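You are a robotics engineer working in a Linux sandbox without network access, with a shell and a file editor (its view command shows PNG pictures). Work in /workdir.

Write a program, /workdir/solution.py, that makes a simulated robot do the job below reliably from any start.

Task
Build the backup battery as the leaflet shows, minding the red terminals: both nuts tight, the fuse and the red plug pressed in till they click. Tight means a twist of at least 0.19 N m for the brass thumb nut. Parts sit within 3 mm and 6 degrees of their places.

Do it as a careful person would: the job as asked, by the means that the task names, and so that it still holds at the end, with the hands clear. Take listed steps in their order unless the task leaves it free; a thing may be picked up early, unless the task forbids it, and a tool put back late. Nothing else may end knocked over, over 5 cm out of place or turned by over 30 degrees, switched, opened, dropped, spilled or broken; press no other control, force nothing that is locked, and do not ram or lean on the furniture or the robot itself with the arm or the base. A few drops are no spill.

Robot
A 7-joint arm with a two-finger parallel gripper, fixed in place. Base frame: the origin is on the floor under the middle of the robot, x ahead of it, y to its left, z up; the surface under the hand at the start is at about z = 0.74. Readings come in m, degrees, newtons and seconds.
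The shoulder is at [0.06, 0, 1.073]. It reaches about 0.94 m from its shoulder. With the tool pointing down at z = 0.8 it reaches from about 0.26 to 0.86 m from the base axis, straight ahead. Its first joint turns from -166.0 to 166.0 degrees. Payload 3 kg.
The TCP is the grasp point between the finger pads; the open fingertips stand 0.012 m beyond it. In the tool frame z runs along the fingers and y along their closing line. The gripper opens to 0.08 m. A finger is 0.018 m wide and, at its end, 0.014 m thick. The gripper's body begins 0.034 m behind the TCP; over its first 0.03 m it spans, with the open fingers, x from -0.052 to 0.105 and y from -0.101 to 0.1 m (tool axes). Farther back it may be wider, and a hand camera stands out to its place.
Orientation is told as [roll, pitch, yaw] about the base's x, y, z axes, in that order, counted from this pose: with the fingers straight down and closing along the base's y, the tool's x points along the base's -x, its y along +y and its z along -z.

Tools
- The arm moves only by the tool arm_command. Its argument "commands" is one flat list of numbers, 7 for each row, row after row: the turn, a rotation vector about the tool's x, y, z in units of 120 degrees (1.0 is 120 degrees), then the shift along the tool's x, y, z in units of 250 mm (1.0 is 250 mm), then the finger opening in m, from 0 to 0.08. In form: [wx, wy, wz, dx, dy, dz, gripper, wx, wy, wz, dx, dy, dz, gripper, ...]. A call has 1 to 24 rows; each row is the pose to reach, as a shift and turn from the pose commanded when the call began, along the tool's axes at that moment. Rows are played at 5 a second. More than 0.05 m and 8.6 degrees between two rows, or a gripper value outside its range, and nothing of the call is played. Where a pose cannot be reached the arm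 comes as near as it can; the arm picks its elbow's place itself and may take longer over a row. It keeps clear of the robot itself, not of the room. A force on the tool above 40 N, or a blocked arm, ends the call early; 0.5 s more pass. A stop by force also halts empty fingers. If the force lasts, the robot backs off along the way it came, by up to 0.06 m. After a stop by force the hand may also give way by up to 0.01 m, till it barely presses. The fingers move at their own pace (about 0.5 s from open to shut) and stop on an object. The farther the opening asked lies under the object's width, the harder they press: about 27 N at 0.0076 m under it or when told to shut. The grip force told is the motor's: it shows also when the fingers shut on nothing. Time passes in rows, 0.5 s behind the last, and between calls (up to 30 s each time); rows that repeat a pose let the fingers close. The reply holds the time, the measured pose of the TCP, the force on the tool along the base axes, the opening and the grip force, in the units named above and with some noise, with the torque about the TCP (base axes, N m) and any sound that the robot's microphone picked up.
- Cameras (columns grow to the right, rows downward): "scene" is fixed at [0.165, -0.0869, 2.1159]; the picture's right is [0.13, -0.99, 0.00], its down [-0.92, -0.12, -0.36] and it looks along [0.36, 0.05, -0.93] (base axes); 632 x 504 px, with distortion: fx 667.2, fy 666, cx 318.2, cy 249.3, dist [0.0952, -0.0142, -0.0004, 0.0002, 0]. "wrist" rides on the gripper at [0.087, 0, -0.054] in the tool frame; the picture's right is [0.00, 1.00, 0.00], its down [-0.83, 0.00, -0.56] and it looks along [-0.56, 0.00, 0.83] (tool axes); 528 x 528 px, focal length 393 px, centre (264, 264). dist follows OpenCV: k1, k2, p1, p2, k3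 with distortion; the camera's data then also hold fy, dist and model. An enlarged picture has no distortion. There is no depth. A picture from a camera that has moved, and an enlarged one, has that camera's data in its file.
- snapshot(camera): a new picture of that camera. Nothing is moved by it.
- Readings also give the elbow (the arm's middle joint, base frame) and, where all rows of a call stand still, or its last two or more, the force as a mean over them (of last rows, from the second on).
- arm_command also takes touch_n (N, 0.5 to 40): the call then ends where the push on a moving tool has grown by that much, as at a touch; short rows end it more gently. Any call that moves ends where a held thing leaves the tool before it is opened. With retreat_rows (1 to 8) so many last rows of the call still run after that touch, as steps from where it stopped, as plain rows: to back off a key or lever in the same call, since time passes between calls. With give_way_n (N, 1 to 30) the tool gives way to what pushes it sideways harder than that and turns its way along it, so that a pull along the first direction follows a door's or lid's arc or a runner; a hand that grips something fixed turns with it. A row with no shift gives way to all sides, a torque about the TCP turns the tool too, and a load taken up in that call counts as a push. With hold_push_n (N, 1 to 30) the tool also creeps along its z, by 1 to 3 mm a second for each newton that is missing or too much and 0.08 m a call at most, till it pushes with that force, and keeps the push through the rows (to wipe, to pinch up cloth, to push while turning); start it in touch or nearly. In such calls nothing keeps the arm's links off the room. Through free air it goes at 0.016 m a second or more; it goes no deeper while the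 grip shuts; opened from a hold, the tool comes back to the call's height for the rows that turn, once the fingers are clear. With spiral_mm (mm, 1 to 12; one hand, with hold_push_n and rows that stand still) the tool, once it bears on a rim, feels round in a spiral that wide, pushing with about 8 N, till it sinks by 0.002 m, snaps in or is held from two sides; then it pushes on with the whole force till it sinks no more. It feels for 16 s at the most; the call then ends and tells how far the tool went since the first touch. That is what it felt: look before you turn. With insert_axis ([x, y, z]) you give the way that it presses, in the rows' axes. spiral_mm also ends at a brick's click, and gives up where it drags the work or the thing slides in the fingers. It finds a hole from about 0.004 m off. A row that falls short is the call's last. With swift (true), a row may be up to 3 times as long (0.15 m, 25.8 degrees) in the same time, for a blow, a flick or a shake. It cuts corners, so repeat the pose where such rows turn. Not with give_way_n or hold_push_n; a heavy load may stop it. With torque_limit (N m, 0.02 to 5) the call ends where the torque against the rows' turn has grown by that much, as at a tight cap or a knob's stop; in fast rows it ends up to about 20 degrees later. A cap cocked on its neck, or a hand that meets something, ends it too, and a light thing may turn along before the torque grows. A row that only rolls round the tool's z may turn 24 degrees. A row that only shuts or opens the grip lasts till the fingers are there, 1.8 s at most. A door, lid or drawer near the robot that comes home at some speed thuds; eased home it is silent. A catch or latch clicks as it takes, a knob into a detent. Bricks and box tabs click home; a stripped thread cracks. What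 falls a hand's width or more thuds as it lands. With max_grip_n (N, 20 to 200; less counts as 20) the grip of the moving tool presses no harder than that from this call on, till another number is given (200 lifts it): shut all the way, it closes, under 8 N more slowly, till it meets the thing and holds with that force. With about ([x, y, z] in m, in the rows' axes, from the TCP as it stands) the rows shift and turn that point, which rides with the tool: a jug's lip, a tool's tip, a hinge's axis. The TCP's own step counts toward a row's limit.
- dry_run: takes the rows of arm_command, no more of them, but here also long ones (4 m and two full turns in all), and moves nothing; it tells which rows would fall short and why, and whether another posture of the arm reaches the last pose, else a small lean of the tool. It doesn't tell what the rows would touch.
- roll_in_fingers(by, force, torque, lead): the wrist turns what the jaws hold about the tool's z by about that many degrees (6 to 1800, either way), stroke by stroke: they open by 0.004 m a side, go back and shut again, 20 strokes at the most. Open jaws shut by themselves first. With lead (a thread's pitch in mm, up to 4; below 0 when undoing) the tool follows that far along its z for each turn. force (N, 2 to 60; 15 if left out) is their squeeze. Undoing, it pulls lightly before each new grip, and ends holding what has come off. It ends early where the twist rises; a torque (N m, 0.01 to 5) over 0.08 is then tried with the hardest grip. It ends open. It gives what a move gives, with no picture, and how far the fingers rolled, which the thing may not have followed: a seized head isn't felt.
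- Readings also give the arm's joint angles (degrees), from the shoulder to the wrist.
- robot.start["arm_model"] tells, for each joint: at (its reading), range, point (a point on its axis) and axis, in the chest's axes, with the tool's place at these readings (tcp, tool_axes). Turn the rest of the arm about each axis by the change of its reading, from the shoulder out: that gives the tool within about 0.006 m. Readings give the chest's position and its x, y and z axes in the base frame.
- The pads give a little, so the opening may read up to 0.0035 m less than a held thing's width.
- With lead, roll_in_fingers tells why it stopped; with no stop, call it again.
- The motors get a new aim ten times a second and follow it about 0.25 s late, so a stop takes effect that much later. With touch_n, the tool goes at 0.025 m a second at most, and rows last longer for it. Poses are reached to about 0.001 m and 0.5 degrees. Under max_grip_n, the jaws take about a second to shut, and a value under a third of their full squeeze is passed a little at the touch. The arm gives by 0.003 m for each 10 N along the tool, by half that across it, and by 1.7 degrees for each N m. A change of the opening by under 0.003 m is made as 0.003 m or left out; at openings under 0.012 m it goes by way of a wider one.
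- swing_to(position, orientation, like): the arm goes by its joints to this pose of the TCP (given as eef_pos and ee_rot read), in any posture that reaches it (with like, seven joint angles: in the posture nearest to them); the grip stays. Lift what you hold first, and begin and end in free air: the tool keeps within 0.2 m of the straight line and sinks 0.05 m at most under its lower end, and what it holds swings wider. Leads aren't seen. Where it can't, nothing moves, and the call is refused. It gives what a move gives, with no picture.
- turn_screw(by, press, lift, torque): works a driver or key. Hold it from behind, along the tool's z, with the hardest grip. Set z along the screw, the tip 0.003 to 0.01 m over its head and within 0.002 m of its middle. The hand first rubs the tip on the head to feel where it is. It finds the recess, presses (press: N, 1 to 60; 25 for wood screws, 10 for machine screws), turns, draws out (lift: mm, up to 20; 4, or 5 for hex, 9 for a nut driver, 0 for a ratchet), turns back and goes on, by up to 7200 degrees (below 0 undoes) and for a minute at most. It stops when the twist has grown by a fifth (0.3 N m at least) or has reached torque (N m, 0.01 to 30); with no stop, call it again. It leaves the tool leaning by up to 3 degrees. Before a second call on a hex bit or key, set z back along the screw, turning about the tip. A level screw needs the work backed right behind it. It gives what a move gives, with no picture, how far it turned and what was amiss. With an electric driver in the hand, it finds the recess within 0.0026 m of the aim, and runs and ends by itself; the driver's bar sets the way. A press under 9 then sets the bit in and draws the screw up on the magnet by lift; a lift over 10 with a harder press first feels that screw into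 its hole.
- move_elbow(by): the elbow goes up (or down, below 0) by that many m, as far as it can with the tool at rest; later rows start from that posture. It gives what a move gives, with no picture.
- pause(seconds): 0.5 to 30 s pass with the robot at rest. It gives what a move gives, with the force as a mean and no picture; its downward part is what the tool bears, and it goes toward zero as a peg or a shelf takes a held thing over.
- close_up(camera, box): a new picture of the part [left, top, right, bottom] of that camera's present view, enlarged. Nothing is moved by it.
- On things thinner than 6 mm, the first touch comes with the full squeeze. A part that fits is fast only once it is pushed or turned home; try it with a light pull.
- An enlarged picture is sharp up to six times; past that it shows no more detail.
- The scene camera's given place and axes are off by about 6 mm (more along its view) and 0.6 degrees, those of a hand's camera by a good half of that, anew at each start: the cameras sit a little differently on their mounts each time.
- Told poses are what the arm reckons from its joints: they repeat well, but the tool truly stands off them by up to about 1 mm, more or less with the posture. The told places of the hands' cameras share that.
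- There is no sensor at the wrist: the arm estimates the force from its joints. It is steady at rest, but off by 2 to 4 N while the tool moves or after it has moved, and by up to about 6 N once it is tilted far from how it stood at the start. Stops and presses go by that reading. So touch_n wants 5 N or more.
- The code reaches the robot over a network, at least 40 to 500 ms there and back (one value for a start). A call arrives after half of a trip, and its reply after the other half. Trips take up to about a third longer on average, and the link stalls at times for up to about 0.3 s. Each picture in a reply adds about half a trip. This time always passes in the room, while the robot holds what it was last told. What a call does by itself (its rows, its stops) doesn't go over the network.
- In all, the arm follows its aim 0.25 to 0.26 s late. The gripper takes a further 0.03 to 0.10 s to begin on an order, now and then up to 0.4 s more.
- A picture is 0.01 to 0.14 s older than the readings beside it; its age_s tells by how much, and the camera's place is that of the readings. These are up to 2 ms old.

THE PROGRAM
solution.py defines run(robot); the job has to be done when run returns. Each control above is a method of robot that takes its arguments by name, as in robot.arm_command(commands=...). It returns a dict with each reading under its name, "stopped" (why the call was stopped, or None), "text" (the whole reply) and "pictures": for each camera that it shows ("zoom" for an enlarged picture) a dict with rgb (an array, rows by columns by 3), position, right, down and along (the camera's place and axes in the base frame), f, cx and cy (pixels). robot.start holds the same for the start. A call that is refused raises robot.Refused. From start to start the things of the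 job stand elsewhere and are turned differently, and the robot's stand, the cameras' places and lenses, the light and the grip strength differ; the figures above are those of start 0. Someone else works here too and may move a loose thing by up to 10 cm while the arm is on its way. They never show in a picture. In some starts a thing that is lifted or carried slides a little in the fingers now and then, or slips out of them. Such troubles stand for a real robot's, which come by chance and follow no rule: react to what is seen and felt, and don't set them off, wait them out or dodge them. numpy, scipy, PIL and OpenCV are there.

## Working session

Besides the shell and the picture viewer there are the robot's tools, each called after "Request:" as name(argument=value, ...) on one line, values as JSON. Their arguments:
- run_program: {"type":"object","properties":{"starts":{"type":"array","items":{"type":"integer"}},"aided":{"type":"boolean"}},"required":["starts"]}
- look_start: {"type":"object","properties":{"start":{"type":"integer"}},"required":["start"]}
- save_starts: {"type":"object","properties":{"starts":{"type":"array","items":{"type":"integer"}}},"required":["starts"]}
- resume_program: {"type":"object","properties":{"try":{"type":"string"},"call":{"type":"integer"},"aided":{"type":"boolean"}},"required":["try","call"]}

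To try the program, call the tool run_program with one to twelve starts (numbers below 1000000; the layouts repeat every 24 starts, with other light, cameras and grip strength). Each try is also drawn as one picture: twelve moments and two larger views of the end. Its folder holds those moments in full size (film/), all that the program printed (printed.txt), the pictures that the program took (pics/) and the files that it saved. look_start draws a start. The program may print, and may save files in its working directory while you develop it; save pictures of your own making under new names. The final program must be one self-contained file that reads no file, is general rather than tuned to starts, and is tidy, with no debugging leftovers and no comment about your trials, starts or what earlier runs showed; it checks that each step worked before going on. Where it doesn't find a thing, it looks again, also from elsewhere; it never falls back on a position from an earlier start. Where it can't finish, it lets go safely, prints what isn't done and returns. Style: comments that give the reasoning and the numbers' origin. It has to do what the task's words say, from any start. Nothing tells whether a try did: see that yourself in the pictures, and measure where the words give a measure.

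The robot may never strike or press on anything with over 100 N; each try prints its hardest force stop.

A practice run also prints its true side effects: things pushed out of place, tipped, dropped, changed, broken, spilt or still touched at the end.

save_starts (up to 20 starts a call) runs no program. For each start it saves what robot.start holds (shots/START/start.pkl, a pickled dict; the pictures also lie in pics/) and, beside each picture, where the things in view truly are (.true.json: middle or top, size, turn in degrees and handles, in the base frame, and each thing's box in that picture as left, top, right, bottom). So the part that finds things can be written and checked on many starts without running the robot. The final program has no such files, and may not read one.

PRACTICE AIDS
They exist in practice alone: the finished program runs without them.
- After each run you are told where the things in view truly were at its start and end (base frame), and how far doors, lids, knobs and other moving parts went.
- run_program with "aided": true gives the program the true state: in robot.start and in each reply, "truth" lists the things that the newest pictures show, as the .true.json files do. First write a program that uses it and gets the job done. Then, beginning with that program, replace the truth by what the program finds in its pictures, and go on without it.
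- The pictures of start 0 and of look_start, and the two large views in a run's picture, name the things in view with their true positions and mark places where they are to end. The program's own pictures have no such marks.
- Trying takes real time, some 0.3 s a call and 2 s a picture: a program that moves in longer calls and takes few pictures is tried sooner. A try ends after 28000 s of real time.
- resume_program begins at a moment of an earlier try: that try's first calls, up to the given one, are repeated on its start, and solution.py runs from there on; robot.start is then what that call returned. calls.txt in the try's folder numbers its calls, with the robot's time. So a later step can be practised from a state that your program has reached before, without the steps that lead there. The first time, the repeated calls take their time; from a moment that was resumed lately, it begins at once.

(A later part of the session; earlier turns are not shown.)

```bash
cd /workdir; cat src/i_plan.py src/f_hand.py src/c2_parts.py
```

```text
# ---------------------------------------------------------------- the leaflet's steps

class Seat:
    """Where a part belongs: its pose in the frame's axes (mm), and the earlier parts that it fits to
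    (0 is the frame, 1 the first cell put in, and so on). At the height gate over the seat it first meets
    them; at the height stop it comes to rest, if it has to be screwed or pressed from there. aside is
    how far it keeps off a pillar till it is past that pillar's top."""

    def __init__(self, label, name, place, on, gate, stop=0, spin=0, aside=0):
        self.label, self.name, self.on, self.T = label, name, on, pose(rz(spin), np.array(place) * MM)
        self.gate, self.stop, self.aside = gate * MM, stop * MM, aside * MM


CELL_GATE, DIVIDER_GATE = 42.5 - FLOOR, FLOOR + 88 - RIB_TOP
LINK_Z, LID_Z, LINK_GATE = FLOOR + DISC_TOP, PILLAR_TOP + LID_TOP, POST_TOP - DISC_TOP
SEATS = [
    Seat("the frame", "frame", (0, 0, 0), (), 0),
    # Cells 1 and 3 have their red terminals at the back, then cells 2 and 4 have them in front.
    Seat("cell 1", "cell", (-1.5 * PITCH, 0, FLOOR), (0,), CELL_GATE, aside=2.5),
    Seat("cell 3", "cell", (0.5 * PITCH, 0, FLOOR), (0,), CELL_GATE),
    Seat("cell 2", "cell", (-0.5 * PITCH, 0, FLOOR), (0,), CELL_GATE, spin=180),
    Seat("cell 4", "cell", (1.5 * PITCH, 0, FLOOR), (0,), CELL_GATE, spin=180, aside=1.8),
    Seat("the left divider", "divider", (-PITCH, 0, RIB_TOP), (1, 3), DIVIDER_GATE),
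    Seat("the middle divider", "divider", (0, 0, RIB_TOP), (3, 2), DIVIDER_GATE),
    Seat("the right divider", "divider", (PITCH, 0, RIB_TOP), (2, 4), DIVIDER_GATE),
    Seat("the rear link", "link", (0, POST_Y, LINK_Z), (3, 2), LINK_GATE),
    Seat("the left front link", "link", (-PITCH, -POST_Y, LINK_Z), (1, 3), LINK_GATE),
    Seat("the right front link", "link", (PITCH, -POST_Y, LINK_Z), (2, 4), LINK_GATE),
    Seat("the lid", "lid", (0, 0, PILLAR_TOP), (0,), STUD_TOP - PILLAR_TOP),
    Seat("the left nut", "nut", (-STUD_X, 0, LID_Z), (0,), STUD_TOP - LID_Z, stop=6),
    Seat("the right nut", "nut", (STUD_X, 0, LID_Z), (0,), STUD_TOP - LID_Z, stop=6),
    Seat("the fuse", "fuse", (-SOCKET_X, 0, PILLAR_TOP + FUSE_SEAT - BLADE), (11,), BLADE, stop=6.5),
    Seat("the plug", "plug", (SOCKET_X, 0, PILLAR_TOP + PLUG_SEAT - PIN), (11,), PIN, stop=1.5),
]


def seat_pose(seat, built):
    """The seat as the parts that it fits to now stand."""
    poses = [built[k].T @ inv(SEATS[k].T) @ seat.T for k in seat.on]
    T = between(poses[0], poses[-1], 0.5)
    return pose(tipping(T[:3, 2], UP) @ T[:3, :3], T[:3, 3])


# ---------------------------------------------------------------- choosing grips

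HOVER = 0.09  # from this far over a grip the hand camera has the part in the middle of its picture
PUT_DOWN = {  # the ways that a part stays put on the bare table
    "cell": [np.eye(3), ry(90), ry(-90), rx(90), rx(-90)], "link": [np.eye(3), rx(90), rx(-90)],
    "nut": [np.eye(3), rx(90)], "lid": [rx(28)], "divider": [ry(90), ry(-90)],
    "fuse": [ry(90), ry(-90)], "plug": [ry(108), ry(-108)]}


def ajar(width):
    """The least opening that frees a part; under 12 mm the jaws would go by way of a wider one."""
    return max(width + 5 * MM, 13 * MM)


def way_up(tools):
    """The way out of a grip: as near to straight up as the pads' faces allow."""
    return unit(UP - tools[..., 2:3, 1] * tools[..., :3, 1])


class Station:
    """A pose of a part, what each grip costs there (inf where it won't do), and the arm's postures."""

    def __init__(self, bench, part, T, grips, seat=None, room=1 * MM):
        self.T, self.seat = T, seat
        self.rise = HOVER
        if seat:  # so far over all that is built that a part which has slid in the fingers still clears it
            top = max(thing.corners[:, 2].max() for thing in bench.built)
            self.rise = top + 28 * MM - part.at(T).corners[:, 2].min()
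        tools, kin = T @ grips.poses, bench.arm.kin
        self.costs, self.postures = np.full(len(tools), np.inf), np.zeros((len(tools), 7))
        gaps, ways = np.zeros(len(tools)), way_up(tools) * self.rise
        for width in np.unique(grips.widths):
            k = np.nonzero((grips.widths == width) & (tools[:, 2, 2] < -0.15) & (np.abs(tools[:, 2, 1]) < 0.65))[0]
            k = k[clearance(tools[k], hand(ajar(width)), [TABLE_TOP, part.at(T)], ways[k], 2 * MM) > room - 1 * MM]
            gaps[k] = clearance(tools[k], hand(ajar(width)), bench.obstacles(part), ways[k], 7 * MM)
        k = np.nonzero(gaps > room)[0]
        if len(k):
            low, reached = kin.postures(tools[k])
            high, lifted = kin.solve(pose(p=ways[k]) @ tools[k], low, steps=20)
            lean = np.degrees(np.arccos(-tools[k, 2, 2].clip(-1)))
            cramped = (20 - np.minimum(kin.room(low), kin.room(high))).clip(0) / 14
            cost = (lean / 45) ** 2 + 2 * (1 - gaps[k] / (7 * MM)) ** 2 + 2 * cramped ** 2
            if seat:  # a camera that is level with the seat sees little of it
                cost += 2 * (tools[k, 2, :3] @ bench.camera[:3, 3] < 20 * MM)
            self.costs[k], self.postures[k] = np.where(reached & lifted, cost, np.inf), high


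class Planner:
    REGRIP, DEAD_END = 4, 100  # the costs of putting a part down: to take it anew, or with no way on

    def __init__(self, bench):
        self.bench, self.grips = bench, {name: grips_on(name) for name in FACES}

    def goals(self, part, seat, grips):
        T = seat_pose(seat, self.bench.built) @ shift(z=seat.stop)
        return [Station(self.bench, part, T @ twin, grips, seat) for twin in TWINS[part.name]]

    def layovers(self, part, grips):
        """Stations on the two barest handy spots of the table."""
        bench = self.bench
        places, radius = bench.places, np.linalg.norm(bench.places[..., :2], axis=2)
        free = np.min([bench.margin.clip(None, 0.15)] + [bench.distance_to(t) for t in bench.things if t is not part], 0)
        merit = free - 0.3 * np.abs(radius - 0.52) - 0.06 * np.linalg.norm(places - bench.built[0].middle, axis=2)
        stations = []
        for _ in range(2):
            spot = places.reshape(-1, 3)[merit.argmax()]
            merit[np.linalg.norm(places - spot, axis=2) < 0.15] = -1
            for k, rest in enumerate(PUT_DOWN[part.name]):
                if k == 0 or angle_between(rest[2], part.T[2, :3]) < 100:
                    R = np.array([rz(yaw) @ rest for yaw in range(0, 360, 45)])
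                    stations += [Station(bench, part, T, grips) for T in laid(part.shape, R, np.tile(spot[:2], (8, 1)), 0)]
        return stations

    def onward(self, stations, grips):
        """For each station and grip, the cost of the cheapest chain of grips from there to the seat."""
        left = np.array([0 if station.seat else self.DEAD_END for station in stations])
        costs = np.array([station.costs for station in stations])
        for _ in range(3):
            arriving = (costs + left[:, None]).min(0) + grips.costs
            left = np.minimum(left, (costs + arriving).min(1) + self.REGRIP)
        return costs + left[:, None]

    def plan(self, parts, seat):
        """Which of the parts to take, with which grip, and the station to take it to."""
        grips = self.grips[seat.name]
        starts = np.array([Station(self.bench, part, part.T, grips).costs + grips.costs for part in parts])[:, None]
        stations = self.goals(parts[0], seat, grips)
        totals = starts + self.onward(stations, grips)
        if totals.min() > 2 * self.REGRIP:
            stations += self.layovers(parts[starts.min(2).argmin()], grips)
            totals = starts + self.onward(stations, grips)
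        if totals.min() >= self.DEAD_END:
            raise Setback(f"no grip on a {seat.name} will do")
        p, s, g = np.unravel_index(totals.argmin(), totals.shape)
        return parts[p], Grips(grips.poses[[g]], grips.widths[[g]], [0]), stations[s]

    def recheck(self, station):
        """The station as it is for the grip that the hand now has on its load; None if that won't do there."""
        bench = self.bench
        station = Station(bench, bench.held, station.T, Grips([inv(bench.in_hand)], [bench.width], [0]), station.seat, 0)
        return station if np.isfinite(station.costs[0]) else None

    def replan(self, seat, regrip):
        """The best station for the load as it is now held; with regrip, one on the table."""
        bench, usual = self.bench, self.grips[seat.name]
        grips = Grips([inv(bench.in_hand), *usual.poses], [bench.width, *usual.widths], [np.inf, *usual.costs])
        stations = self.goals(bench.held, seat, grips) + self.layovers(bench.load(), grips)
        totals = self.onward(stations, grips)[:, 0] + [np.inf if regrip and s.seat else 0 for s in stations]
        station = self.recheck(stations[totals.argmin()])
        if np.isinf(totals.min()) or not station:
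            raise Setback(f"there is no place for the {seat.name} as it is held")
        return station


# ---------------------------------------------------------------- the hand and its clearance
# In mm and in the tool's axes, from the robot's description and from pictures of the hand.

PAD_MIDDLE, PAD_HALF, TIP = 2.8, 9, 12
FINGER = Shape([block("black", 0, 7.25, 18, 14.5, -6.5, TIP), block("white", 0, 18.5, 21, 16, -34.5, -23.5),
                block("white", 0, -4.5, 21, 9, -20, 0).moved(pose(rx(32), (0, 15.5 * MM, -6.5 * MM)))])
PALM = Shape([block("white", 0, 0, 41, 202, -52, -34.5), block("white", 0, 0, 50, 204, -80, -52),
              block("white", 0, 0, 64, 204, -127, -80), block("black", -36, 0, 32, 36, -85, -46),
              block("black", 0, 0, 26, 26, -13, 13).moved(pose(ry(-34), (0.093, 0, -0.067))),  # the camera
              block("black", 0, 0, 64, 22, -7, 7).moved(pose(ry(-21), (0.054, 0, -0.085))),  # its strut
              peg("white", 0, 0, 180, -152, -112), peg("white", 0, 0, 130, -280, -152)])
TABLE_TOP = Thing("table", Shape([block("table", 0, 0, 3000, 3000, -100, 0)]), shift(z=TABLE))
FAR = 30 * MM  # clearances are told up to this


def fingers(T, opening):
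    return [Thing("finger", FINGER, T @ pose(rz(a)) @ shift(y=opening / 2)) for a in (0, 180)]


def hand(opening):
    return fingers(np.eye(4), opening) + [Thing("palm", PALM, np.eye(4))]


def placed_boxes(boxes, T):
    boxes = boxes @ np.swapaxes(T[..., None, :3, :3], -1, -2)
    boxes[..., 0, :] += T[..., None, :3, 3]
    return boxes


def boxes_of(things):
    return np.concatenate([placed_boxes(thing.shape.boxes, thing.T) for thing in things])


def clearance(poses, moving, fixed, sweep=(0, 0, 0), far=FAR):
    """For each pose, the least gap between the moving things (given in its axes), swept along a
    line, and the fixed ones. Two boxes and a sweep are apart along a normal of two of their edges."""
    poses = np.reshape(poses, (-1, 4, 4))
    sweep = np.broadcast_to(sweep, (len(poses), 3)) / 2
    moving, fixed = boxes_of(moving), boxes_of(fixed)
    first, second = np.triu_indices(7, 1)
    result = np.full(len(poses), far)
    for start in range(0, len(poses), 200):
        a, s = placed_boxes(moving, poses[start:start + 200]), sweep[start:start + 200]
        a[:, :, 0] += s[:, None]
        reach_a, reach_b = np.abs(a[:, :, 1:]).sum(2) + np.abs(s)[:, None] + far, np.abs(fixed[:, 1:]).sum(1)
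        around = ((fixed[:, 0] - reach_b < (a[:, :, 0] + reach_a).max((0, 1)))
                  & (fixed[:, 0] + reach_b > (a[:, :, 0] - reach_a).min((0, 1)))).all(1)
        b, reach_b = fixed[around], reach_b[around]
        i, j, k = np.nonzero((np.abs(a[:, :, None, 0] - b[:, 0]) < reach_a[:, :, None] + reach_b).all(-1))
        edges = np.concatenate([a[i, j, 1:], b[k, 1:], s[i, None]], 1)
        normals = np.cross(edges[:, first], edges[:, second])
        length = np.linalg.norm(normals, axis=2)
        gaps = np.abs(normals @ (a[i, j, 0] - b[k, 0])[..., None])[..., 0]
        gaps -= np.abs(normals @ edges.transpose(0, 2, 1)).sum(2)
        np.minimum.at(result, start + i, np.where(length > 1e-10, gaps / (length + 1e-20), -1).max(1))
    return result


# ---------------------------------------------------------------- grips
# For each part, the pairs of faces that the pads can take: the turn about the part's z from its y
# to the closing line, the width, the faces' breadth, their lower and upper ends, the heights to
# aim at (all mm), and a cost for the less handy pairs.

FACES = {
    "cell": [(0, 56, 27, 0, 87, (76, 55), 0), (90, 27, 56, 0, 87, (76, 50), 1)],
    "divider": [(0, 16, 2.6, 77, 100, (90,), 0), (90, 2.6, 16, 60, 100, (90,), 1), (0, 55, 2.6, 0, 75, (62,), 2)],
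    "link": [(90, 14, 14, 5, 25, (16, 18), 0), (0, 14, 14, 5, 25, (16,), 0)],
    "lid": [(90, 12, 46, 17, 40, (31,), 0), (0, 48, 12, 17, 40, (31,), 0.3), (0, 70, 40, 0, 16, (8,), 3)],
    "nut": [(a, 25, 12, 4, 17, (10,), 0) for a in (0, 45, 90, 135)],
    "fuse": [(0, 29, 9, 11, 31, (22,), 0), (90, 9, 27, 11, 31, (23,), 0.3)],
    "plug": [(0, 30, 7, 17, 36.5, (27,), 0), (90, 7, 28, 17, 36.5, (28,), 0.3)],
}


class Grips:
    """Tool poses in a part's axes, with the width between the pads and a cost."""

    def __init__(self, poses, widths, costs):
        self.poses, self.widths, self.costs = np.array(poses), np.array(widths), np.array(costs)


def grips_on(name):
    """All round each pair of faces in steps of 6 degrees, with the pads on the middle or off it."""
    pad = np.array([(x, 0, z + PAD_MIDDLE) for x in np.linspace(-8.5, 8.5, 18) for z in np.linspace(-8.5, 8.5, 18)])
    part = [Thing(name, SHAPES[name], np.eye(4))]
    poses, widths, costs = [], [], []
    for spin, width, breadth, low, high, heights, extra in FACES[name]:
        full = min(breadth, 2 * PAD_HALF) * min(high - low, 2 * PAD_HALF)
        found = []
        for flip, lean, height, back, aside in itertools.product(
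                (0, 180), range(-180, 180, 6), heights, (0, 3, 6), (0, -4, 4, -7, 7, -9.5, 9.5)):
            R = ry(lean) @ rz(flip) @ DOWN
            p = np.array([aside, 0, height]) - R[:, 2] * (PAD_MIDDLE + back)
            x, _, z = (pad @ R.T + p).T
            touching = (np.abs(x) < breadth / 2) & (z > low) & (z < high)
            share = min(1, touching.sum() / full)
            # Off the middle only where the part lies low and the tool has to lean over it, and for
            # the links, whose seats are close to the studs.
            low_lying = back == 0 and breadth < 15 and 20 < lean * np.sign(aside) < 160
            if share > 0.22 and (aside == 0 or low_lying or name == "link" and abs(aside) == 4 and abs(lean) < 20):
                cost = 1.5 * (1 - share) + 0.05 * (back + abs(aside)) + 0.02 * abs(heights[0] - height) + extra
                found.append((pose(rz(spin)) @ pose(R, p * MM), cost))
        free = clearance([T for T, _ in found], hand((width + 4) * MM), part, far=2 * MM) > 1 * MM
        for T, cost in itertools.compress(found, free):
            poses.append(T)
            widths.append(width * MM)
            costs.append(cost)
    return Grips(poses, widths, costs)

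# ---------------------------------------------------------------- the parts
# Sizes in mm, measured on enlarged pictures from several sides. Each part has its origin at the
# middle of its foot and stands as in the finished battery: x runs along the frame, to the right
# as the leaflet shows it, and y to the back, away from the label.

PITCH = 30.6  # from cell to cell: 27 of cell and a gap of 3.6 for the divider
STUD_X = 68.8
POST_Y = 18
FLOOR, RIB_TOP, PILLAR_TOP, STUD_TOP = 8.5, 23, 128.8, 163
DISC_TOP, POST_TOP = 91, 101  # on a cell
LID_TOP, FUSE_SEAT, PLUG_SEAT, SOCKET_X = 16, 28, 30, 36  # on the lid
BLADE, PIN = 10.2, 12  # what the fuse and the plug sink in by
LEAD = 1  # of the studs' thread
SIDES = (-1, 1)

SHAPES = {
    "frame": Shape(
        [block("grey", 0, 0, 189.6, 99.6, 0, FLOOR), block("yellow", 0, -32.4, 80.5, 0.1, 12.6, 36.3)]
        + [block("grey", s * STUD_X, 0, 17.6, 64.6, FLOOR, PILLAR_TOP) for s in SIDES]
        + [peg("steel", s * STUD_X, 0, 5.8, PILLAR_TOP, STUD_TOP, top=1) for s in SIDES]
        + [block("grey", 0, s * 30.45, 120, 3.7, FLOOR, 42.5) for s in SIDES]
        + [block("grey", k * PITCH, 0, 2.2, 57.2, FLOOR, RIB_TOP) for k in (-1, 0, 1)]),
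    "cell": Shape(
        [block("blue", 0, 0, 27, 56, 0, 84), block("white", 0, 0, 27, 56, 84, 88, top=1),
         peg("red", 0, POST_Y, 17, 88, DISC_TOP), peg("black", 0, -POST_Y, 17, 88, DISC_TOP)]
        + [peg("steel", 0, s * POST_Y, 6, DISC_TOP, POST_TOP, top=1) for s in SIDES]),
    "divider": Shape([block("green", 0, 0, 2.5, 55, 0, 73.4), block("green", 0, 0, 2.5, 16, 73.4, 100)]),
    "link": Shape(
        [block("copper", 0, 0, 44.6, 14, 0, 3.9), block("orange", 0, 0, 14, 14, 3.9, 26, top=1.5)],
        [hole(s * PITCH / 2, 0, 8, z, facing) for s in SIDES for z, facing in ((3.9, 1), (0, -1))]),
    "lid": Shape(
        [block("black", 0, 0, 171.8, 69.9, 0, LID_TOP), block("silver", 0, 0, 12, 48, LID_TOP, 42, top=2),
         block("silver", -SOCKET_X, 0, 14, 36, LID_TOP, FUSE_SEAT), peg("steel", SOCKET_X, 0, 22, LID_TOP, PLUG_SEAT)]
        + [peg(colour, s * 50, 26, 12, LID_TOP, 21.6) for s, colour in zip(SIDES, ("red", "black"))]
        + [peg(colour, s * 1.5 * PITCH, POST_Y, 16, -24, 0) for s, colour in zip(SIDES, ("red", "black"))],
        [hole(s * STUD_X, 0, 7.7, LID_TOP) for s in SIDES]
        + [slot(-SOCKET_X, 0, 4.2, 23.3, FUSE_SEAT), hole(SOCKET_X, 0, 14, PLUG_SEAT)]),
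    "nut": Shape([peg("brass", 0, 0, 25, 4, 17), peg("brass", 0, 0, 17.5, 0, 4)], [hole(0, 0, 6.7, 17), hole(0, 0, 6.7, 0, -1)]),
    "fuse": Shape([block("yellow", 0, 0, 9, 29, BLADE, 32.1, top=1),
                   block("steel", 0, 0, 2.7, 22, 0, BLADE, foot=0.9)]),
    "plug": Shape([block("red", 0, 0, 7, 30, 15.8, 37.6, foot=1.4, top=1.4), peg("red", 0, 0, 20, PIN, 15.8),
                   peg("red", 0, 0, 11.8, 0, PIN, foot=1.15)]),
    # The wooden aids: a holder for fuse and plug, the dividers' rack, a rail and a stand.
    "holder": Shape([block("wood", 0, 0, 90, 44, 0, 16)], [slot(-24, 0, 6.1, 25, 16), slot(24, 0, 13.7, 13.7, 16)]),
    "rack": Shape([block("wood", 0, 0, 120, 72, 0, 6)]
                  + [block("wood", 40 * k + 5 * s, 0, 6, 72, 6, 30) for k in (-1, 0, 1) for s in SIDES]),
    "rail": Shape([block("wood", 0, 0, 120, 60, 0, 6)] + [block("wood", 0, 7 * s, 120, 6, 6, 14) for s in SIDES]),
    "stand": Shape([block("wood", 0, 0, 170, 80, 0, 6)] + [block("wood", 79 * s, 0, 6, 80, 6, 31.6) for s in SIDES]),
}

STOCK = dict(cell=4, lid=1, divider=3, fuse=1, plug=1, link=3, stand=1, rail=1, holder=1, rack=1, nut=2)
RACK_SLOTS = [shift(40 * MM * k, 0, 6 * MM) for k in (-1, 0, 1)]

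# The ways that things may lie: the frame and the aids are never upset; a part lies on one of
# the large faces of its hull, or stands.
STANDING = np.eye(3)[None]
RESTS = dict.fromkeys(("frame", "holder", "rack", "rail", "stand"), STANDING)
RESTS.update({name: np.concatenate([STANDING, shape.rests]) for name, shape in SHAPES.items() if name not in RESTS})
RESTS["nut"] = np.array([np.eye(3), rx(180), rx(90)])

# The turns that leave a part looking and fitting the same.
TWINS = {name: [pose(rz(a)) for a in range(0, 360, step)] for name, step in dict(
    cell=360, lid=360, divider=180, link=180, fuse=180, plug=180, nut=45).items()}


def nearest_twin(name, T, other):
    return min((T @ twin for twin in TWINS[name]), key=lambda twin: gap(twin, other)[1])
```

```bash
cd /workdir; cat exp/devrun.py exp/hooks.py exp/full.py build.py
```

```text
import os,pickle,time,sys,traceback,copy
exec(open('/workdir/exp/dev.py').read())
np.set_printoptions(precision=2,suppress=True,linewidth=170)
START=os.getcwd().split('start')[-1]
LOG=open('log.txt','w');T0=time.time();J=[None];NV=[0]
def log(*a): print(f'[{J[0].arm.robot.n if J[0] else 0:4d} {J[0].arm.state["t"] if J[0] else 0:6.1f}]',*a,file=LOG,flush=True)
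_print=print
def print(*a,**k):
    if not k: log('PRINT',*a)
    _print(*a,**k)
class Counting:
    def __init__(s,r,start=None,n=0): s.r=r;s.start=start or r.start;s.n=n;s.Refused=r.Refused;s.truth=s.start.get('truth')
    def __getattr__(s,k):
        def f(**a):
            s.n+=1;r=getattr(s.r,k)(**a)
            if r.get('truth'): s.truth=r['truth']
            extra=[l for l in r['text'].split('\n') if l.split(':')[0] not in KNOWN] if k not in('snapshot','close_up') else []
            if r.get('stopped') or extra: log('   !',k,str(r.get('stopped'))[:60],'F',r.get('wrist_force'),'g',r.get('opening'),r.get('heard'),[e for e in extra if not e.startswith('stopped')])
            return r
        return f
KNOWN={'t','eef_pos','ee_rot','wrist_force','mean force','torque','opening','grip_force','joint angles','elbow','chest position','chest axes',"joints allow a turn about the tool's z of",'truth'}
def six(D): return f'{D[:3,3]*1e3}mm {np.degrees(rotvec_of(D[:3,:3]))}deg'
def after(cls,name):
    def deco(f):
        old=getattr(cls,name)
        def new(self,*a,**k):
            pre=f(self,*a,**k)
            if pre is not None: next(pre)
            r=old(self,*a,**k)
            if pre is not None:
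                try: pre.send(r)
                except StopIteration: pass
            return r
        setattr(cls,name,new)
    return deco
def save(views,things,others,tag):
    NV[0]+=1;n=f'v{J[0].arm.robot.n:04d}_{tag}'
    cv2.imwrite(n+'.jpg',np.hstack([draw(v,things,others) for v in views[:2]])[...,::-1])
def pic(v): return dict(rgb=v.rgb,position=v.told[:3,3],right=v.told[:3,0],down=v.told[:3,1],along=v.told[:3,2],f=v.f,cx=v.middle[0],cy=v.middle[1])
def checkpoint(job,tag):
    b=job.bench
    pickle.dump(dict(n=job.arm.robot.n,start=job.arm.robot.start,mount=b.optics.mount,white=b.optics.white,margin=b.margin,
      things=[(t.name,t.T,t.shape.size,[(pic(v),[c.T for c in v.cover[:2]]) for v in t.views[:3]] if t not in b.built else []) for t in b.things],built=[b.things.index(t) for t in b.built],asked=job.arm.asked,aim=job.arm.aim),open(f'cp_{tag}.pkl','wb'))
    log('checkpoint',tag,'real',round(time.time()-T0))
def restore(robot,path):
    c=pickle.load(open(path,'rb'));job=Job(Counting(robot,c['start'],c['n']));b=job.bench;J[0]=job
    b.optics.mount,b.optics.white,b.margin=c['mount'],c['white'],c['margin']
    for name,T,size,views in c['things']:
        b.things.append(Thing(name,SHAPES.get(name) or Shape([block("table",0,29,size[0]/MM,60,0,305)]),T))
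        b.things[-1].views=[View(p,b.optics,[Thing('finger',FINGER,T) for T in cov]) for p,cov in views]
    b.built=[b.things[k] for k in c['built']];job.arm.asked=c['asked']
    if robot.start is not c['start']: job.arm.call('pause',c['aim'],seconds=.5)
    return job
@after(Planner,'plan')
def _(s,parts,seat):
    t=time.time();part,g,st=yield
    A=part.T@g.poses[0];B=st.T@g.poses[0]
    log('plan',seat.label,'at',part.middle,'w',g.widths[0]*1e3,'tcp',g.poses[0][:3,3]*1e3,'lean %.0f>%.0f'%(angle_between(A[:3,2],-UP),angle_between(B[:3,2],-UP)),'seat' if st.seat else f'table {st.T[:3,3]}','%.1fs'%(time.time()-t))
@after(Planner,'replan')
def _(s,seat,regrip):
    st=yield
    log('replan',regrip,'seat' if st.seat else f'table {st.T[:3,3]}')
LAST={}
@after(Bench,'locate')
def _(s,*a,**k):
    LAST['locate']=yield
_adjust=adjust
def adjust(*a,**k):
    LAST['adjust']=r=_adjust(*a,**k);return r
@after(Bench,'shows')
def _(s,*a):
    LAST['shows']=yield
@after(Bench,'look')
def _(s,*a,**k):
    LAST['views']=yield
@after(Bench,'inspect')
def _(s,part):
    old=part.T;yield
    log('  inspect',np.array(LAST['locate']),six(inv(old)@part.T),'lift %.1f tilt %.0f'%(part.lift*1e3,angle_between(part.T[:3,2],UP)));save(part.views,[part],s.things,'insp')
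@after(Bench,'sight_load')
def _(s,views):
    old=s.in_hand;yield
    log('  load %.2f'%s.load_edges,six(inv(old)@s.in_hand),'g',s.arm.opening,s.arm.state['grip_force'])
    if len(views)==1: save(views,[s.load()],s.things,'load')
@after(Bench,'sight_battery')
def _(s,views,closely=()):
    old=s.built[0].T;e=yield
    log('  battery %.2f'%e,six(inv(old)@s.built[0].T));save(views,s.built+views[0].cover[2:],s.things,'bat')
@after(Bench,'recover')
def _(s,thing):
    old=thing.middle;log('  recover',thing.name,old,'shows',LAST.get('shows'))
    if 'views' in LAST: save(LAST['views'],[t for t in s.things if t.name!='leaflet'],s.things,'lost')
    yield
    log('  found',thing.middle,np.array(LAST['locate']),'lift %.1f tilt %.0f'%(thing.lift*1e3,angle_between(thing.T[:3,2],UP)))
    if thing.views: save(thing.views,[thing],s.things,'found')
@after(Job,'sits')
def _(s,part,seat,stop=0):
    r=yield
    if not r or part in s.bench.things: log('  sits' if r else '  SITS NOT',six(inv(seat_pose(seat,s.bench.built))@nearest_twin(part.name,part.T,seat_pose(seat,s.bench.built))))
@after(Job,'verify')
def _(s,part,seat,stop=0):
    r=yield
    log('VERIFY',seat.label,r,'%.2f'%LAST['adjust'],LAST['shows'] and '%.2f'%LAST['shows']);save(LAST['views'],[part],s.bench.things,'ver')
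@after(Job,'place')
def _(s,seat):
    checkpoint(s,str(s.done));yield
@after(Arm,'roll')
def _(s,angles,jaws=None,**o):
    r=yield
    if o: log('   tight?',not r,s.state['torque'][2],s.state['wrist_force'])
@after(Bench,'survey')
def _(b):
    yield
    log('mount',six(b.optics.mount),'grip',b.arm.state['grip_force'])
    for t in b.things: log('   ',versus(t,[]))
_run=run
_Job=Job
def Job(robot):
    J[0]=_Job(robot if isinstance(robot,Counting) else Counting(robot));return J[0]
def run(robot):
    try: _run(robot)
    except Exception: log(traceback.format_exc());_print('CRASH',traceback.format_exc()[-300:])
    log('END real',round(time.time()-T0))
"""build.py            -> solution.py from src/
   build.py a.py b.py  -> the same, with development files appended"""
import glob,sys
s=''.join(open(f).read() for f in sorted(glob.glob('/workdir/src/*.py')))
for f in sys.argv[1:]: s+='\n\n'+open(f).read()
compile(s,'solution.py','exec');open('/workdir/solution.py','w').write(s);print(s.count('\n'),'lines')
```

```bash
cd /workdir; cat src/a_geom.py src/b_kin.py src/d_view.py
```

```text
import itertools
from functools import cached_property

import cv2
import numpy as np
from scipy import ndimage
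from scipy.spatial import ConvexHull
from scipy.spatial.transform import Rotation

MM = 0.001
TABLE = 0.74
UP = np.array([0.0, 0.0, 1.0])
DOWN = np.diag([-1.0, 1.0, -1.0])  # the tool's axes at roll = pitch = yaw = 0


# ---------------------------------------------------------------- poses

def unit(v):
    v = np.asarray(v, float)
    return v / np.maximum(np.linalg.norm(v, axis=-1, keepdims=True), 1e-12)


def turn(rotvec):
    return Rotation.from_rotvec(rotvec).as_matrix()


def rx(deg):
    return turn([np.radians(deg), 0, 0])


def ry(deg):
    return turn([0, np.radians(deg), 0])


def rz(deg):
    return turn([0, 0, np.radians(deg)])


def tipping(a, b):
    """The shortest turn that takes direction a to direction b."""
    return Rotation.align_vectors([b], [a])[0].as_matrix()


def pose(R=np.eye(3), p=(0, 0, 0)):
    """A 4 x 4 pose, or a stack of them."""
    T = np.zeros(np.broadcast_shapes(np.shape(R)[:-2], np.shape(p)[:-1]) + (4, 4))
    T[..., :3, :3], T[..., :3, 3], T[..., 3, 3] = R, p, 1
    return T


def shift(x=0.0, y=0.0, z=0.0):
    return pose(p=(x, y, z))


def nudge(x):
    """The pose for a turn x[:3] (rad) and a shift x[3:] (m)."""
    return pose(turn(x[:3]), x[3:6])


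inv = np.linalg.inv


def apply(T, points):
    return np.asarray(points, float) @ T[:3, :3].T + T[:3, 3]


def rotvec_of(R):
    return Rotation.from_matrix(R).as_rotvec()


def angle_between(a, b):
    return float(np.degrees(np.arccos(np.clip(unit(a) @ unit(b), -1, 1))))


def gap(A, B):
    """Distance (m) and angle (degrees) between two poses."""
    return (float(np.linalg.norm(A[:3, 3] - B[:3, 3])),
            float(np.degrees(np.linalg.norm(rotvec_of(A[:3, :3].T @ B[:3, :3])))))


def between(A, B, s):
    w = rotvec_of(A[:3, :3].T @ B[:3, :3])
    return pose(A[:3, :3] @ turn(w * s), A[:3, 3] + (B[:3, 3] - A[:3, 3]) * s)


def heading(v):
    return float(np.degrees(np.arctan2(v[1], v[0])))


def wrap(deg):
    return (deg + 180.0) % 360.0 - 180.0


def upright(T):
    """The pose with its tilt taken out."""
    return pose(rz(heading(T[:3, 0])), T[:3, 3])


# ---------------------------------------------------------------- arm kinematics

class Kinematics:
    """The arm as robot.start["arm_model"] gives it; works on batches of postures (degrees)."""

    def __init__(self, start):
        model = start["arm_model"]
        chest = pose(np.array(start["chest axes"], float).T, start["chest position"])
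        self.at = np.array(model["at"], float)
        self.lo, self.hi = np.array(model["range"], float).T
        self.points = apply(chest, model["point"])
        self.axes = unit(np.array(model["axis"], float) @ chest[:3, :3].T)
        axes = Rotation.from_matrix(np.array(model["tool_axes"], float).T).as_matrix()
        self.tool = chest @ pose(axes, model["tcp"])
        self.cross = np.array([np.cross(np.eye(3), a) for a in self.axes])

    def forward(self, q):
        """Tool poses, and each joint's point and axis."""
        q = np.radians(np.atleast_2d(q) - self.at)
        n = len(q)
        R, t = np.tile(np.eye(3), (n, 1, 1)), np.zeros((n, 3))
        points, axes = np.empty((n, 7, 3)), np.empty((n, 7, 3))
        for j in range(7):
            points[:, j] = R @ self.points[j] + t
            axes[:, j] = R @ self.axes[j]
            K, a = self.cross[j], q[:, j, None, None]
            R = R @ (np.eye(3) + np.sin(a) * K + (1 - np.cos(a)) * (K @ K))
            t = points[:, j] - R @ self.points[j]
        T = np.tile(np.eye(4), (n, 1, 1))
        T[:, :3, :3] = R @ self.tool[:3, :3]
        T[:, :3, 3] = R @ self.tool[:3, 3] + t
        return T, points, axes

    def solve(self, goals, seeds, steps=40, margin=6.0, relax=0.0):
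        """Damped least squares from the seeds. relax draws the spare freedom to an upright elbow
        and away from the joints' ends. Returns the postures and which of them reach."""
        goals = np.asarray(goals).reshape(-1, 4, 4)
        q = np.array(np.broadcast_to(seeds, (len(goals), 7)), float)
        lo, hi = self.lo + margin, self.hi - margin
        for k in range(steps + 1):
            T, points, axes = self.forward(q)
            dp = goals[:, :3, 3] - T[:, :3, 3]
            dw = Rotation.from_matrix(goals[:, :3, :3] @ T[:, :3, :3].transpose(0, 2, 1)).as_rotvec()
            if k == steps:
                break
            error = np.concatenate([dp, 0.3 * dw], 1)
            error *= np.minimum(1, 0.15 / (np.linalg.norm(error, axis=1, keepdims=True) + 1e-9))
            J = np.concatenate([np.cross(axes, T[:, None, :3, 3] - points), 0.3 * axes], 2).transpose(0, 2, 1)
            wish = np.zeros_like(q)
            if relax and k < steps - 6:
                wish = np.clip(lo + 25 - q, 0, None) - np.clip(q - hi + 25, 0, None)
                wish[:, 2] -= 0.3 * q[:, 2]
                wish = np.radians(wish) * relax
            rest = error - (J @ wish[..., None])[..., 0]
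            Jt = J.transpose(0, 2, 1)
            step = wish + (Jt @ np.linalg.solve(J @ Jt + 2e-4 * np.eye(6), rest[..., None]))[..., 0]
            q = np.clip(q + np.degrees(step), lo, hi)
        return q, (np.linalg.norm(dp, axis=1) < 0.001) & (np.linalg.norm(dw, axis=1) < 0.006)

    def postures(self, goals):
        """An elbow-up posture for each goal, tried from both ends of the last joint's range."""
        goals = np.asarray(goals).reshape(-1, 4, 4)
        wrists = goals[:, :3, 3] - 0.2 * goals[:, :3, 2]
        seeds = np.tile([0.0, 15, 0, 110, 0, 60, 0], (len(goals), 1))
        seeds[:, 0] = np.degrees(np.arctan2(wrists[:, 1], wrists[:, 0] - self.points[0, 0]))
        seeds[:, 6] = -45
        T = self.forward(seeds)[0]
        local = T[:, :3, :3].transpose(0, 2, 1) @ goals[:, :3, :3]
        roll = np.degrees(np.arctan2(local[:, 1, 0] - local[:, 0, 1], local[:, 0, 0] + local[:, 1, 1]))
        seeds[:, 6] = np.clip(-45 + roll, self.lo[6] + 10, self.hi[6] - 10)
        return self.solve(goals, seeds, relax=0.3)

    def room(self, q):
        """Degrees left to the nearest joint end."""
        return np.minimum(q - self.lo, self.hi - q).min(-1)



# ---------------------------------------------------------------- pictures

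class Optics:
    """What all pictures of the hand camera share."""

    def __init__(self):
        self.mount = np.eye(4)  # the camera's true pose in the axes of its told one
        self.white = None  # the colour of the table top


class View:
    """One picture of the hand camera. cover is what rode with the hand: the fingers and their load."""

    CELL = 2  # colours are judged on squares of this many pixels

    def __init__(self, picture, optics, cover=()):
        self.rgb, self.optics, self.cover = picture["rgb"], optics, list(cover)
        self.size = np.array(self.rgb.shape[1::-1])
        axes = np.array([picture["right"], picture["down"], picture["along"]], float).T
        self.told = pose(Rotation.from_matrix(axes).as_matrix(), picture["position"])
        self.f, self.middle = float(picture["f"]), np.array([picture["cx"], picture["cy"]], float)
        self.depth = self.claim = None

    @property
    def camera(self):
        return self.told @ self.optics.mount

    @property
    def eye(self):
        return self.camera[:3, 3]

    def pixels(self, local):
        """Points in the camera's axes -> pixels; a pixel's middle is at its number + 0.5."""
        return local[..., :2] / np.maximum(local[..., 2:], 1e-3) * self.f + self.middle

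    def project(self, points):
        return self.pixels(apply(inv(self.camera), points))

    def rays(self, uv):
        """Rays through pixels, in the base frame, scaled to unit depth."""
        xy = (np.asarray(uv, float) - self.middle) / self.f
        return np.concatenate([xy, np.ones_like(xy[..., :1])], -1) @ self.camera[:3, :3].T

    def inside(self, uv, border=0.0):
        return ((uv >= border) & (uv < self.size - border)).all(-1)

    @cached_property
    def likeness(self):
        """For each of the SURFACES, how much likelier each square is under it than at large: -1 to 1."""
        colours = cv2.resize(self.rgb.astype(np.float32), tuple(self.size // self.CELL), interpolation=cv2.INTER_AREA)
        q = np.log(colours / self.optics.white + 0.05)
        x = np.stack([q[..., 0] - q[..., 1], q[..., 2] - q[..., 1], q.max(-1)], -1)
        densities = []
        for _, middle, spread, (uv, ul, vl) in SURFACES.values():
            root = np.linalg.cholesky(np.outer(spread, spread) * [[1, uv, ul], [uv, 1, vl], [ul, vl, 1]])
            densities.append((1 + (((x - middle) @ inv(root).T) ** 2).sum(-1) / 3) ** -3 / np.prod(np.diag(root)))
        mixture = np.tensordot([s[0] for s in SURFACES.values()], densities, 1)
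        likeness = (np.clip(np.log(densities / mixture), -2, 2) / 2).astype(np.float32)
        glare = (colours[..., 0] > 245) & (colours[..., 1] > 215)  # any glossy face may mirror a lamp
        for name in GLOSSY:
            likeness[SURFACE_NUMBER[name], glare] = 0.4
        return likeness

    def paint(self, things):
        """Note where the known things stand in the picture, and how well they explain it there."""
        self.depth = np.full(self.likeness.shape[1:], np.inf, np.float32)
        self.claim = np.zeros_like(self.depth)
        for thing in self.cover + list(things):
            self.add(thing)

    def add(self, thing):
        eye = apply(inv(thing.T), self.eye)
        for solid in thing.shape.solids:
            uv = self.project(apply(thing.T, solid.corners)) / self.CELL
            (u0, v0), (u1, v1) = np.clip([uv.min(0), uv.max(0) + 1], 0, self.depth.shape[::-1]).astype(int)
            if u1 > u0 and v1 > v0:
                grid = (np.stack(np.meshgrid(np.arange(u0, u1), np.arange(v0, v1)), -1) + 0.5) * self.CELL
                toward = self.rays(grid) @ (thing.T[:3, :3] @ solid.normals.T) + 1e-12
                t = (solid.offsets - solid.normals @ eye) / toward
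                enter, leave = np.where(toward < 0, t, 0).max(-1), np.where(toward > 0, t, np.inf).min(-1)
                area = np.s_[v0:v1, u0:u1]
                front = (enter < leave) & (enter < self.depth[area])
                self.depth[area][front] = enter[front]
                self.claim[area][front] = self.likeness[SURFACE_NUMBER[solid.colour]][area][front].clip(0)

    def lookup(self, local):
        """For points in the camera's axes: their squares' numbers, and which are in plain sight."""
        uv = self.pixels(local) / self.CELL
        rows, columns = self.depth.shape
        u, v = uv[..., 0], uv[..., 1]
        inside = (u >= 0) & (u < columns) & (v >= 0) & (v < rows)
        square = np.where(inside, v.astype(int) * columns + u.astype(int), 0)
        return square, inside & (local[..., 2] < self.depth.ravel()[square] + 3 * MM)

    @cached_property
    def smooth(self):
        # The root evens out the contrast between dark and bright parts.
        return cv2.GaussianBlur(np.sqrt((self.rgb.astype(np.float32) + 4) / 255), (0, 0), 0.8)

    def steps(self, uv, normal, reach, count=4):
        """The strongest colour steps on short lines through uv: their offsets (px) and strengths."""
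        offsets = np.arange(-reach - 2, reach + 3.0)
        line = uv[:, None] + offsets[:, None] * normal[:, None] - 0.5
        profile = 0
        for aside in (-2, 0, 2):
            at = (line + aside * normal[:, None, ::-1] * (1, -1)).astype(np.float32)
            profile = profile + cv2.remap(self.smooth, at[..., 0], at[..., 1], cv2.INTER_LINEAR,
                                          borderMode=cv2.BORDER_REPLICATE) / 3
        slope = np.linalg.norm(profile[:, 2:] - profile[:, :-2], axis=2)
        before, here, after = slope[:, :-2], slope[:, 1:-1], slope[:, 2:]
        peak = np.where((here > before) & (here >= after), here, 0)
        place = offsets[2:-2] + 0.5 * (before - after) / np.minimum(before - 2 * here + after, -1e-6)
        best = np.argsort(-peak, axis=1)[:, :count]
        return np.take_along_axis(place, best, 1), np.take_along_axis(peak, best, 1)


# ---------------------------------------------------------------- fitting edges

def hidden(points, eye, others):
    """Which points lie behind one of the other things."""
    result = np.zeros(len(points), bool)
    rays, distance = unit(points - eye), np.linalg.norm(points - eye, axis=1)
    for other in others:
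        near = (np.linalg.norm(np.cross(rays, other.middle - eye), axis=1) < other.shape.radius) & ~result
        if near.any():
            depth = other.shape.cast(apply(inv(other.T), eye), rays[near] @ other.T[:3, :3])[0]
            result[near] = depth < distance[near] - MM
    return result


class Outline:
    """The edges of a thing that one view should show, and the steps found within reach (m) of them."""

    FAINT = 0.02  # a step this small is about three times the pictures' grain

    def __init__(self, thing, view, reach, others, count=400):
        shape, T, self.view = thing.shape, thing.T, view
        self.scale = np.linalg.norm(thing.middle - view.eye) / view.f  # m per pixel
        self.points = np.zeros((0, 3))
        if not view.inside(view.project(thing.middle), -shape.radius / self.scale):
            return
        edge, share = shape.visible_edges(apply(inv(T), view.eye), max(3 * self.scale, 20 * shape.radius / count))
        world = apply(T, shape.edge_points(edge, share))
        keep = view.inside(view.project(world), 4)
        keep[keep] = ~hidden(world[keep], view.eye, view.cover + [o for o in others if o is not thing])
        if keep.sum() < 5:
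            return
        self.edge, self.share = edge[keep], share[keep]
        self.points, self.uv = shape.edge_points(self.edge, self.share), view.project(world[keep])
        along = unit(shape.ends[self.edge, 1] - shape.ends[self.edge, 0])
        self.normal = unit(view.project(apply(T, self.points + along * 0.1 * MM)) - self.uv)[:, ::-1] * (1, -1)
        self.found, strength = view.steps(self.uv, self.normal, int(np.clip(reach / self.scale, 3, 60)))
        strength = np.where(strength > 0.15 * strength[:, :1], strength, 0)
        self.strength = strength ** 2 / (strength ** 2 + (2 * self.FAINT) ** 2) * (strength > self.FAINT)
        self.strength *= self.colouring(thing)

    def colouring(self, thing):
        """How well the colours beside each step suit its edge, 0.2 to 1: where the thing lies they
        should be its own, but for glare, and beyond its outline they should be others."""
        view, shape = self.view, thing.shape
        expected, beside = [], []
        for aside in (-2.5, 2.5):
            rays = view.rays(self.uv + aside * self.normal) @ thing.T[:3, :3]
            depth, solid, _ = shape.cast(apply(inv(thing.T), view.eye), rays)
            expected.append(np.where(np.isfinite(depth), shape.layers[solid], -1)[:, None])
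            at = self.uv[:, None] + (self.found[..., None] + aside) * self.normal[:, None]
            beside.append(np.clip(at // view.CELL, 0, view.size // view.CELL - 1).astype(int).T[::-1])
        fits = []
        for own, other, (v, u) in zip(expected, expected[::-1], beside):
            fits.append(np.where(own >= 0, np.clip(0.85 + 0.5 * view.likeness[own, v.T, u.T], 0.45, 1),
                                 np.clip(1.2 - 0.75 * view.likeness[other, v.T, u.T], 0.45, 1)))
        return np.where(self.edge[:, None] < shape.n_solid_edges, fits[0] * fits[1], np.maximum(*fits))

    def moved(self, local):
        """How far (m) the edges have gone along their lines, with the thing at local in the camera's axes."""
        return ((self.view.pixels(apply(local, self.points)) - self.uv) * self.normal).sum(1) * self.scale

    def match(self, moved, spread):
        """The way (m) from each edge to its likeliest step, and the belief in that."""
        spread = max(spread, 0.7 * self.scale)
        way = self.found * self.scale - moved[:, None]
        belief = self.strength / (1 + (way / spread) ** 2 / 2) ** 2
        best = belief.argmax(1)[:, None]
        return np.take_along_axis(way, best, 1)[:, 0], np.take_along_axis(belief, best, 1)[:, 0]


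# How far a fit may plausibly move a thing: turns (degrees), then shifts (mm).
ANYHOW = (15, 15, 15, 10, 10, 10)
ON_TABLE = (0.01, 0.01, 15, 10, 10, 0.01)
MOUNT_SLACK = (0.5, 0.5, 0.5, 4, 4, 4)  # as the camera's data are said to be off


def adjust(things, views, others, spreads, slack, axes=np.eye(3), calibrate=False):
    """Move the things as one piece till their edges lie on those in the views, from coarse spreads (mm)
    to fine; slack counts along the axes. With calibrate each moves by itself, and the camera's mount is
    fitted too. Returns the share of the edges that were found."""
    optics = views[0].optics
    pivots = [pose(axes, thing.middle) for thing in (things if calibrate else things[:1])]
    pieces = [k * calibrate for k in range(len(things))]
    slack = np.reshape([MOUNT_SLACK if calibrate else (1e-6,) * 6] + [slack] * len(pivots), (-1, 2, 3))
    stiffness = (slack * [[np.pi / 180], [MM]]).ravel() ** -2.0
    x, mount = np.zeros(len(stiffness)), optics.mount
    rests = [inv(pivots[k]) @ thing.T for k, thing in zip(pieces, things)]
    probes = [nudge(e) for e in np.eye(6) * 1e-5]
    for spread in np.array(spreads) * MM:
        terms = []
        for (k, thing, rest), view in itertools.product(zip(pieces, things, rests), views):
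            outline = Outline(thing, view, 3 * spread, others)
            if len(outline.points):
                C, A = inv(view.camera), thing.T @ inv(rest)
                J = [outline.moved(inv(p) @ C @ thing.T) for p in probes]
                J += [outline.moved(C @ A @ p @ rest) for p in probes]
                # Neighbouring edge points err alike, so one view counts as 30 points at most.
                weight = min(1, 30 / len(outline.points)) / ((0.2 * MM) ** 2 + (0.6 * outline.scale) ** 2)
                terms.append((thing, outline, np.array(J).T / 1e-5, np.r_[0:6, 6 * k + 6:6 * k + 12], weight))
        for _ in range(4):
            H, b, beliefs = np.diag(stiffness), -stiffness * x, [np.zeros(10)]
            for thing, outline, J, columns, weight in terms:
                way, belief = outline.match(outline.moved(inv(outline.view.camera) @ thing.T), spread)
                H[np.ix_(columns, columns)] += weight * J.T @ (J * belief[:, None])
                b[columns] += weight * J.T @ (belief * way)
                beliefs.append(belief)
            x += np.linalg.solve(H, b)
            optics.mount = mount @ nudge(x[:6]) if calibrate else mount
            for k, thing, rest in zip(pieces, things, rests):
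                thing.T = pivots[k] @ nudge(x[6 * k + 6:6 * k + 12]) @ rest
    return float(np.concatenate(beliefs).mean())
```

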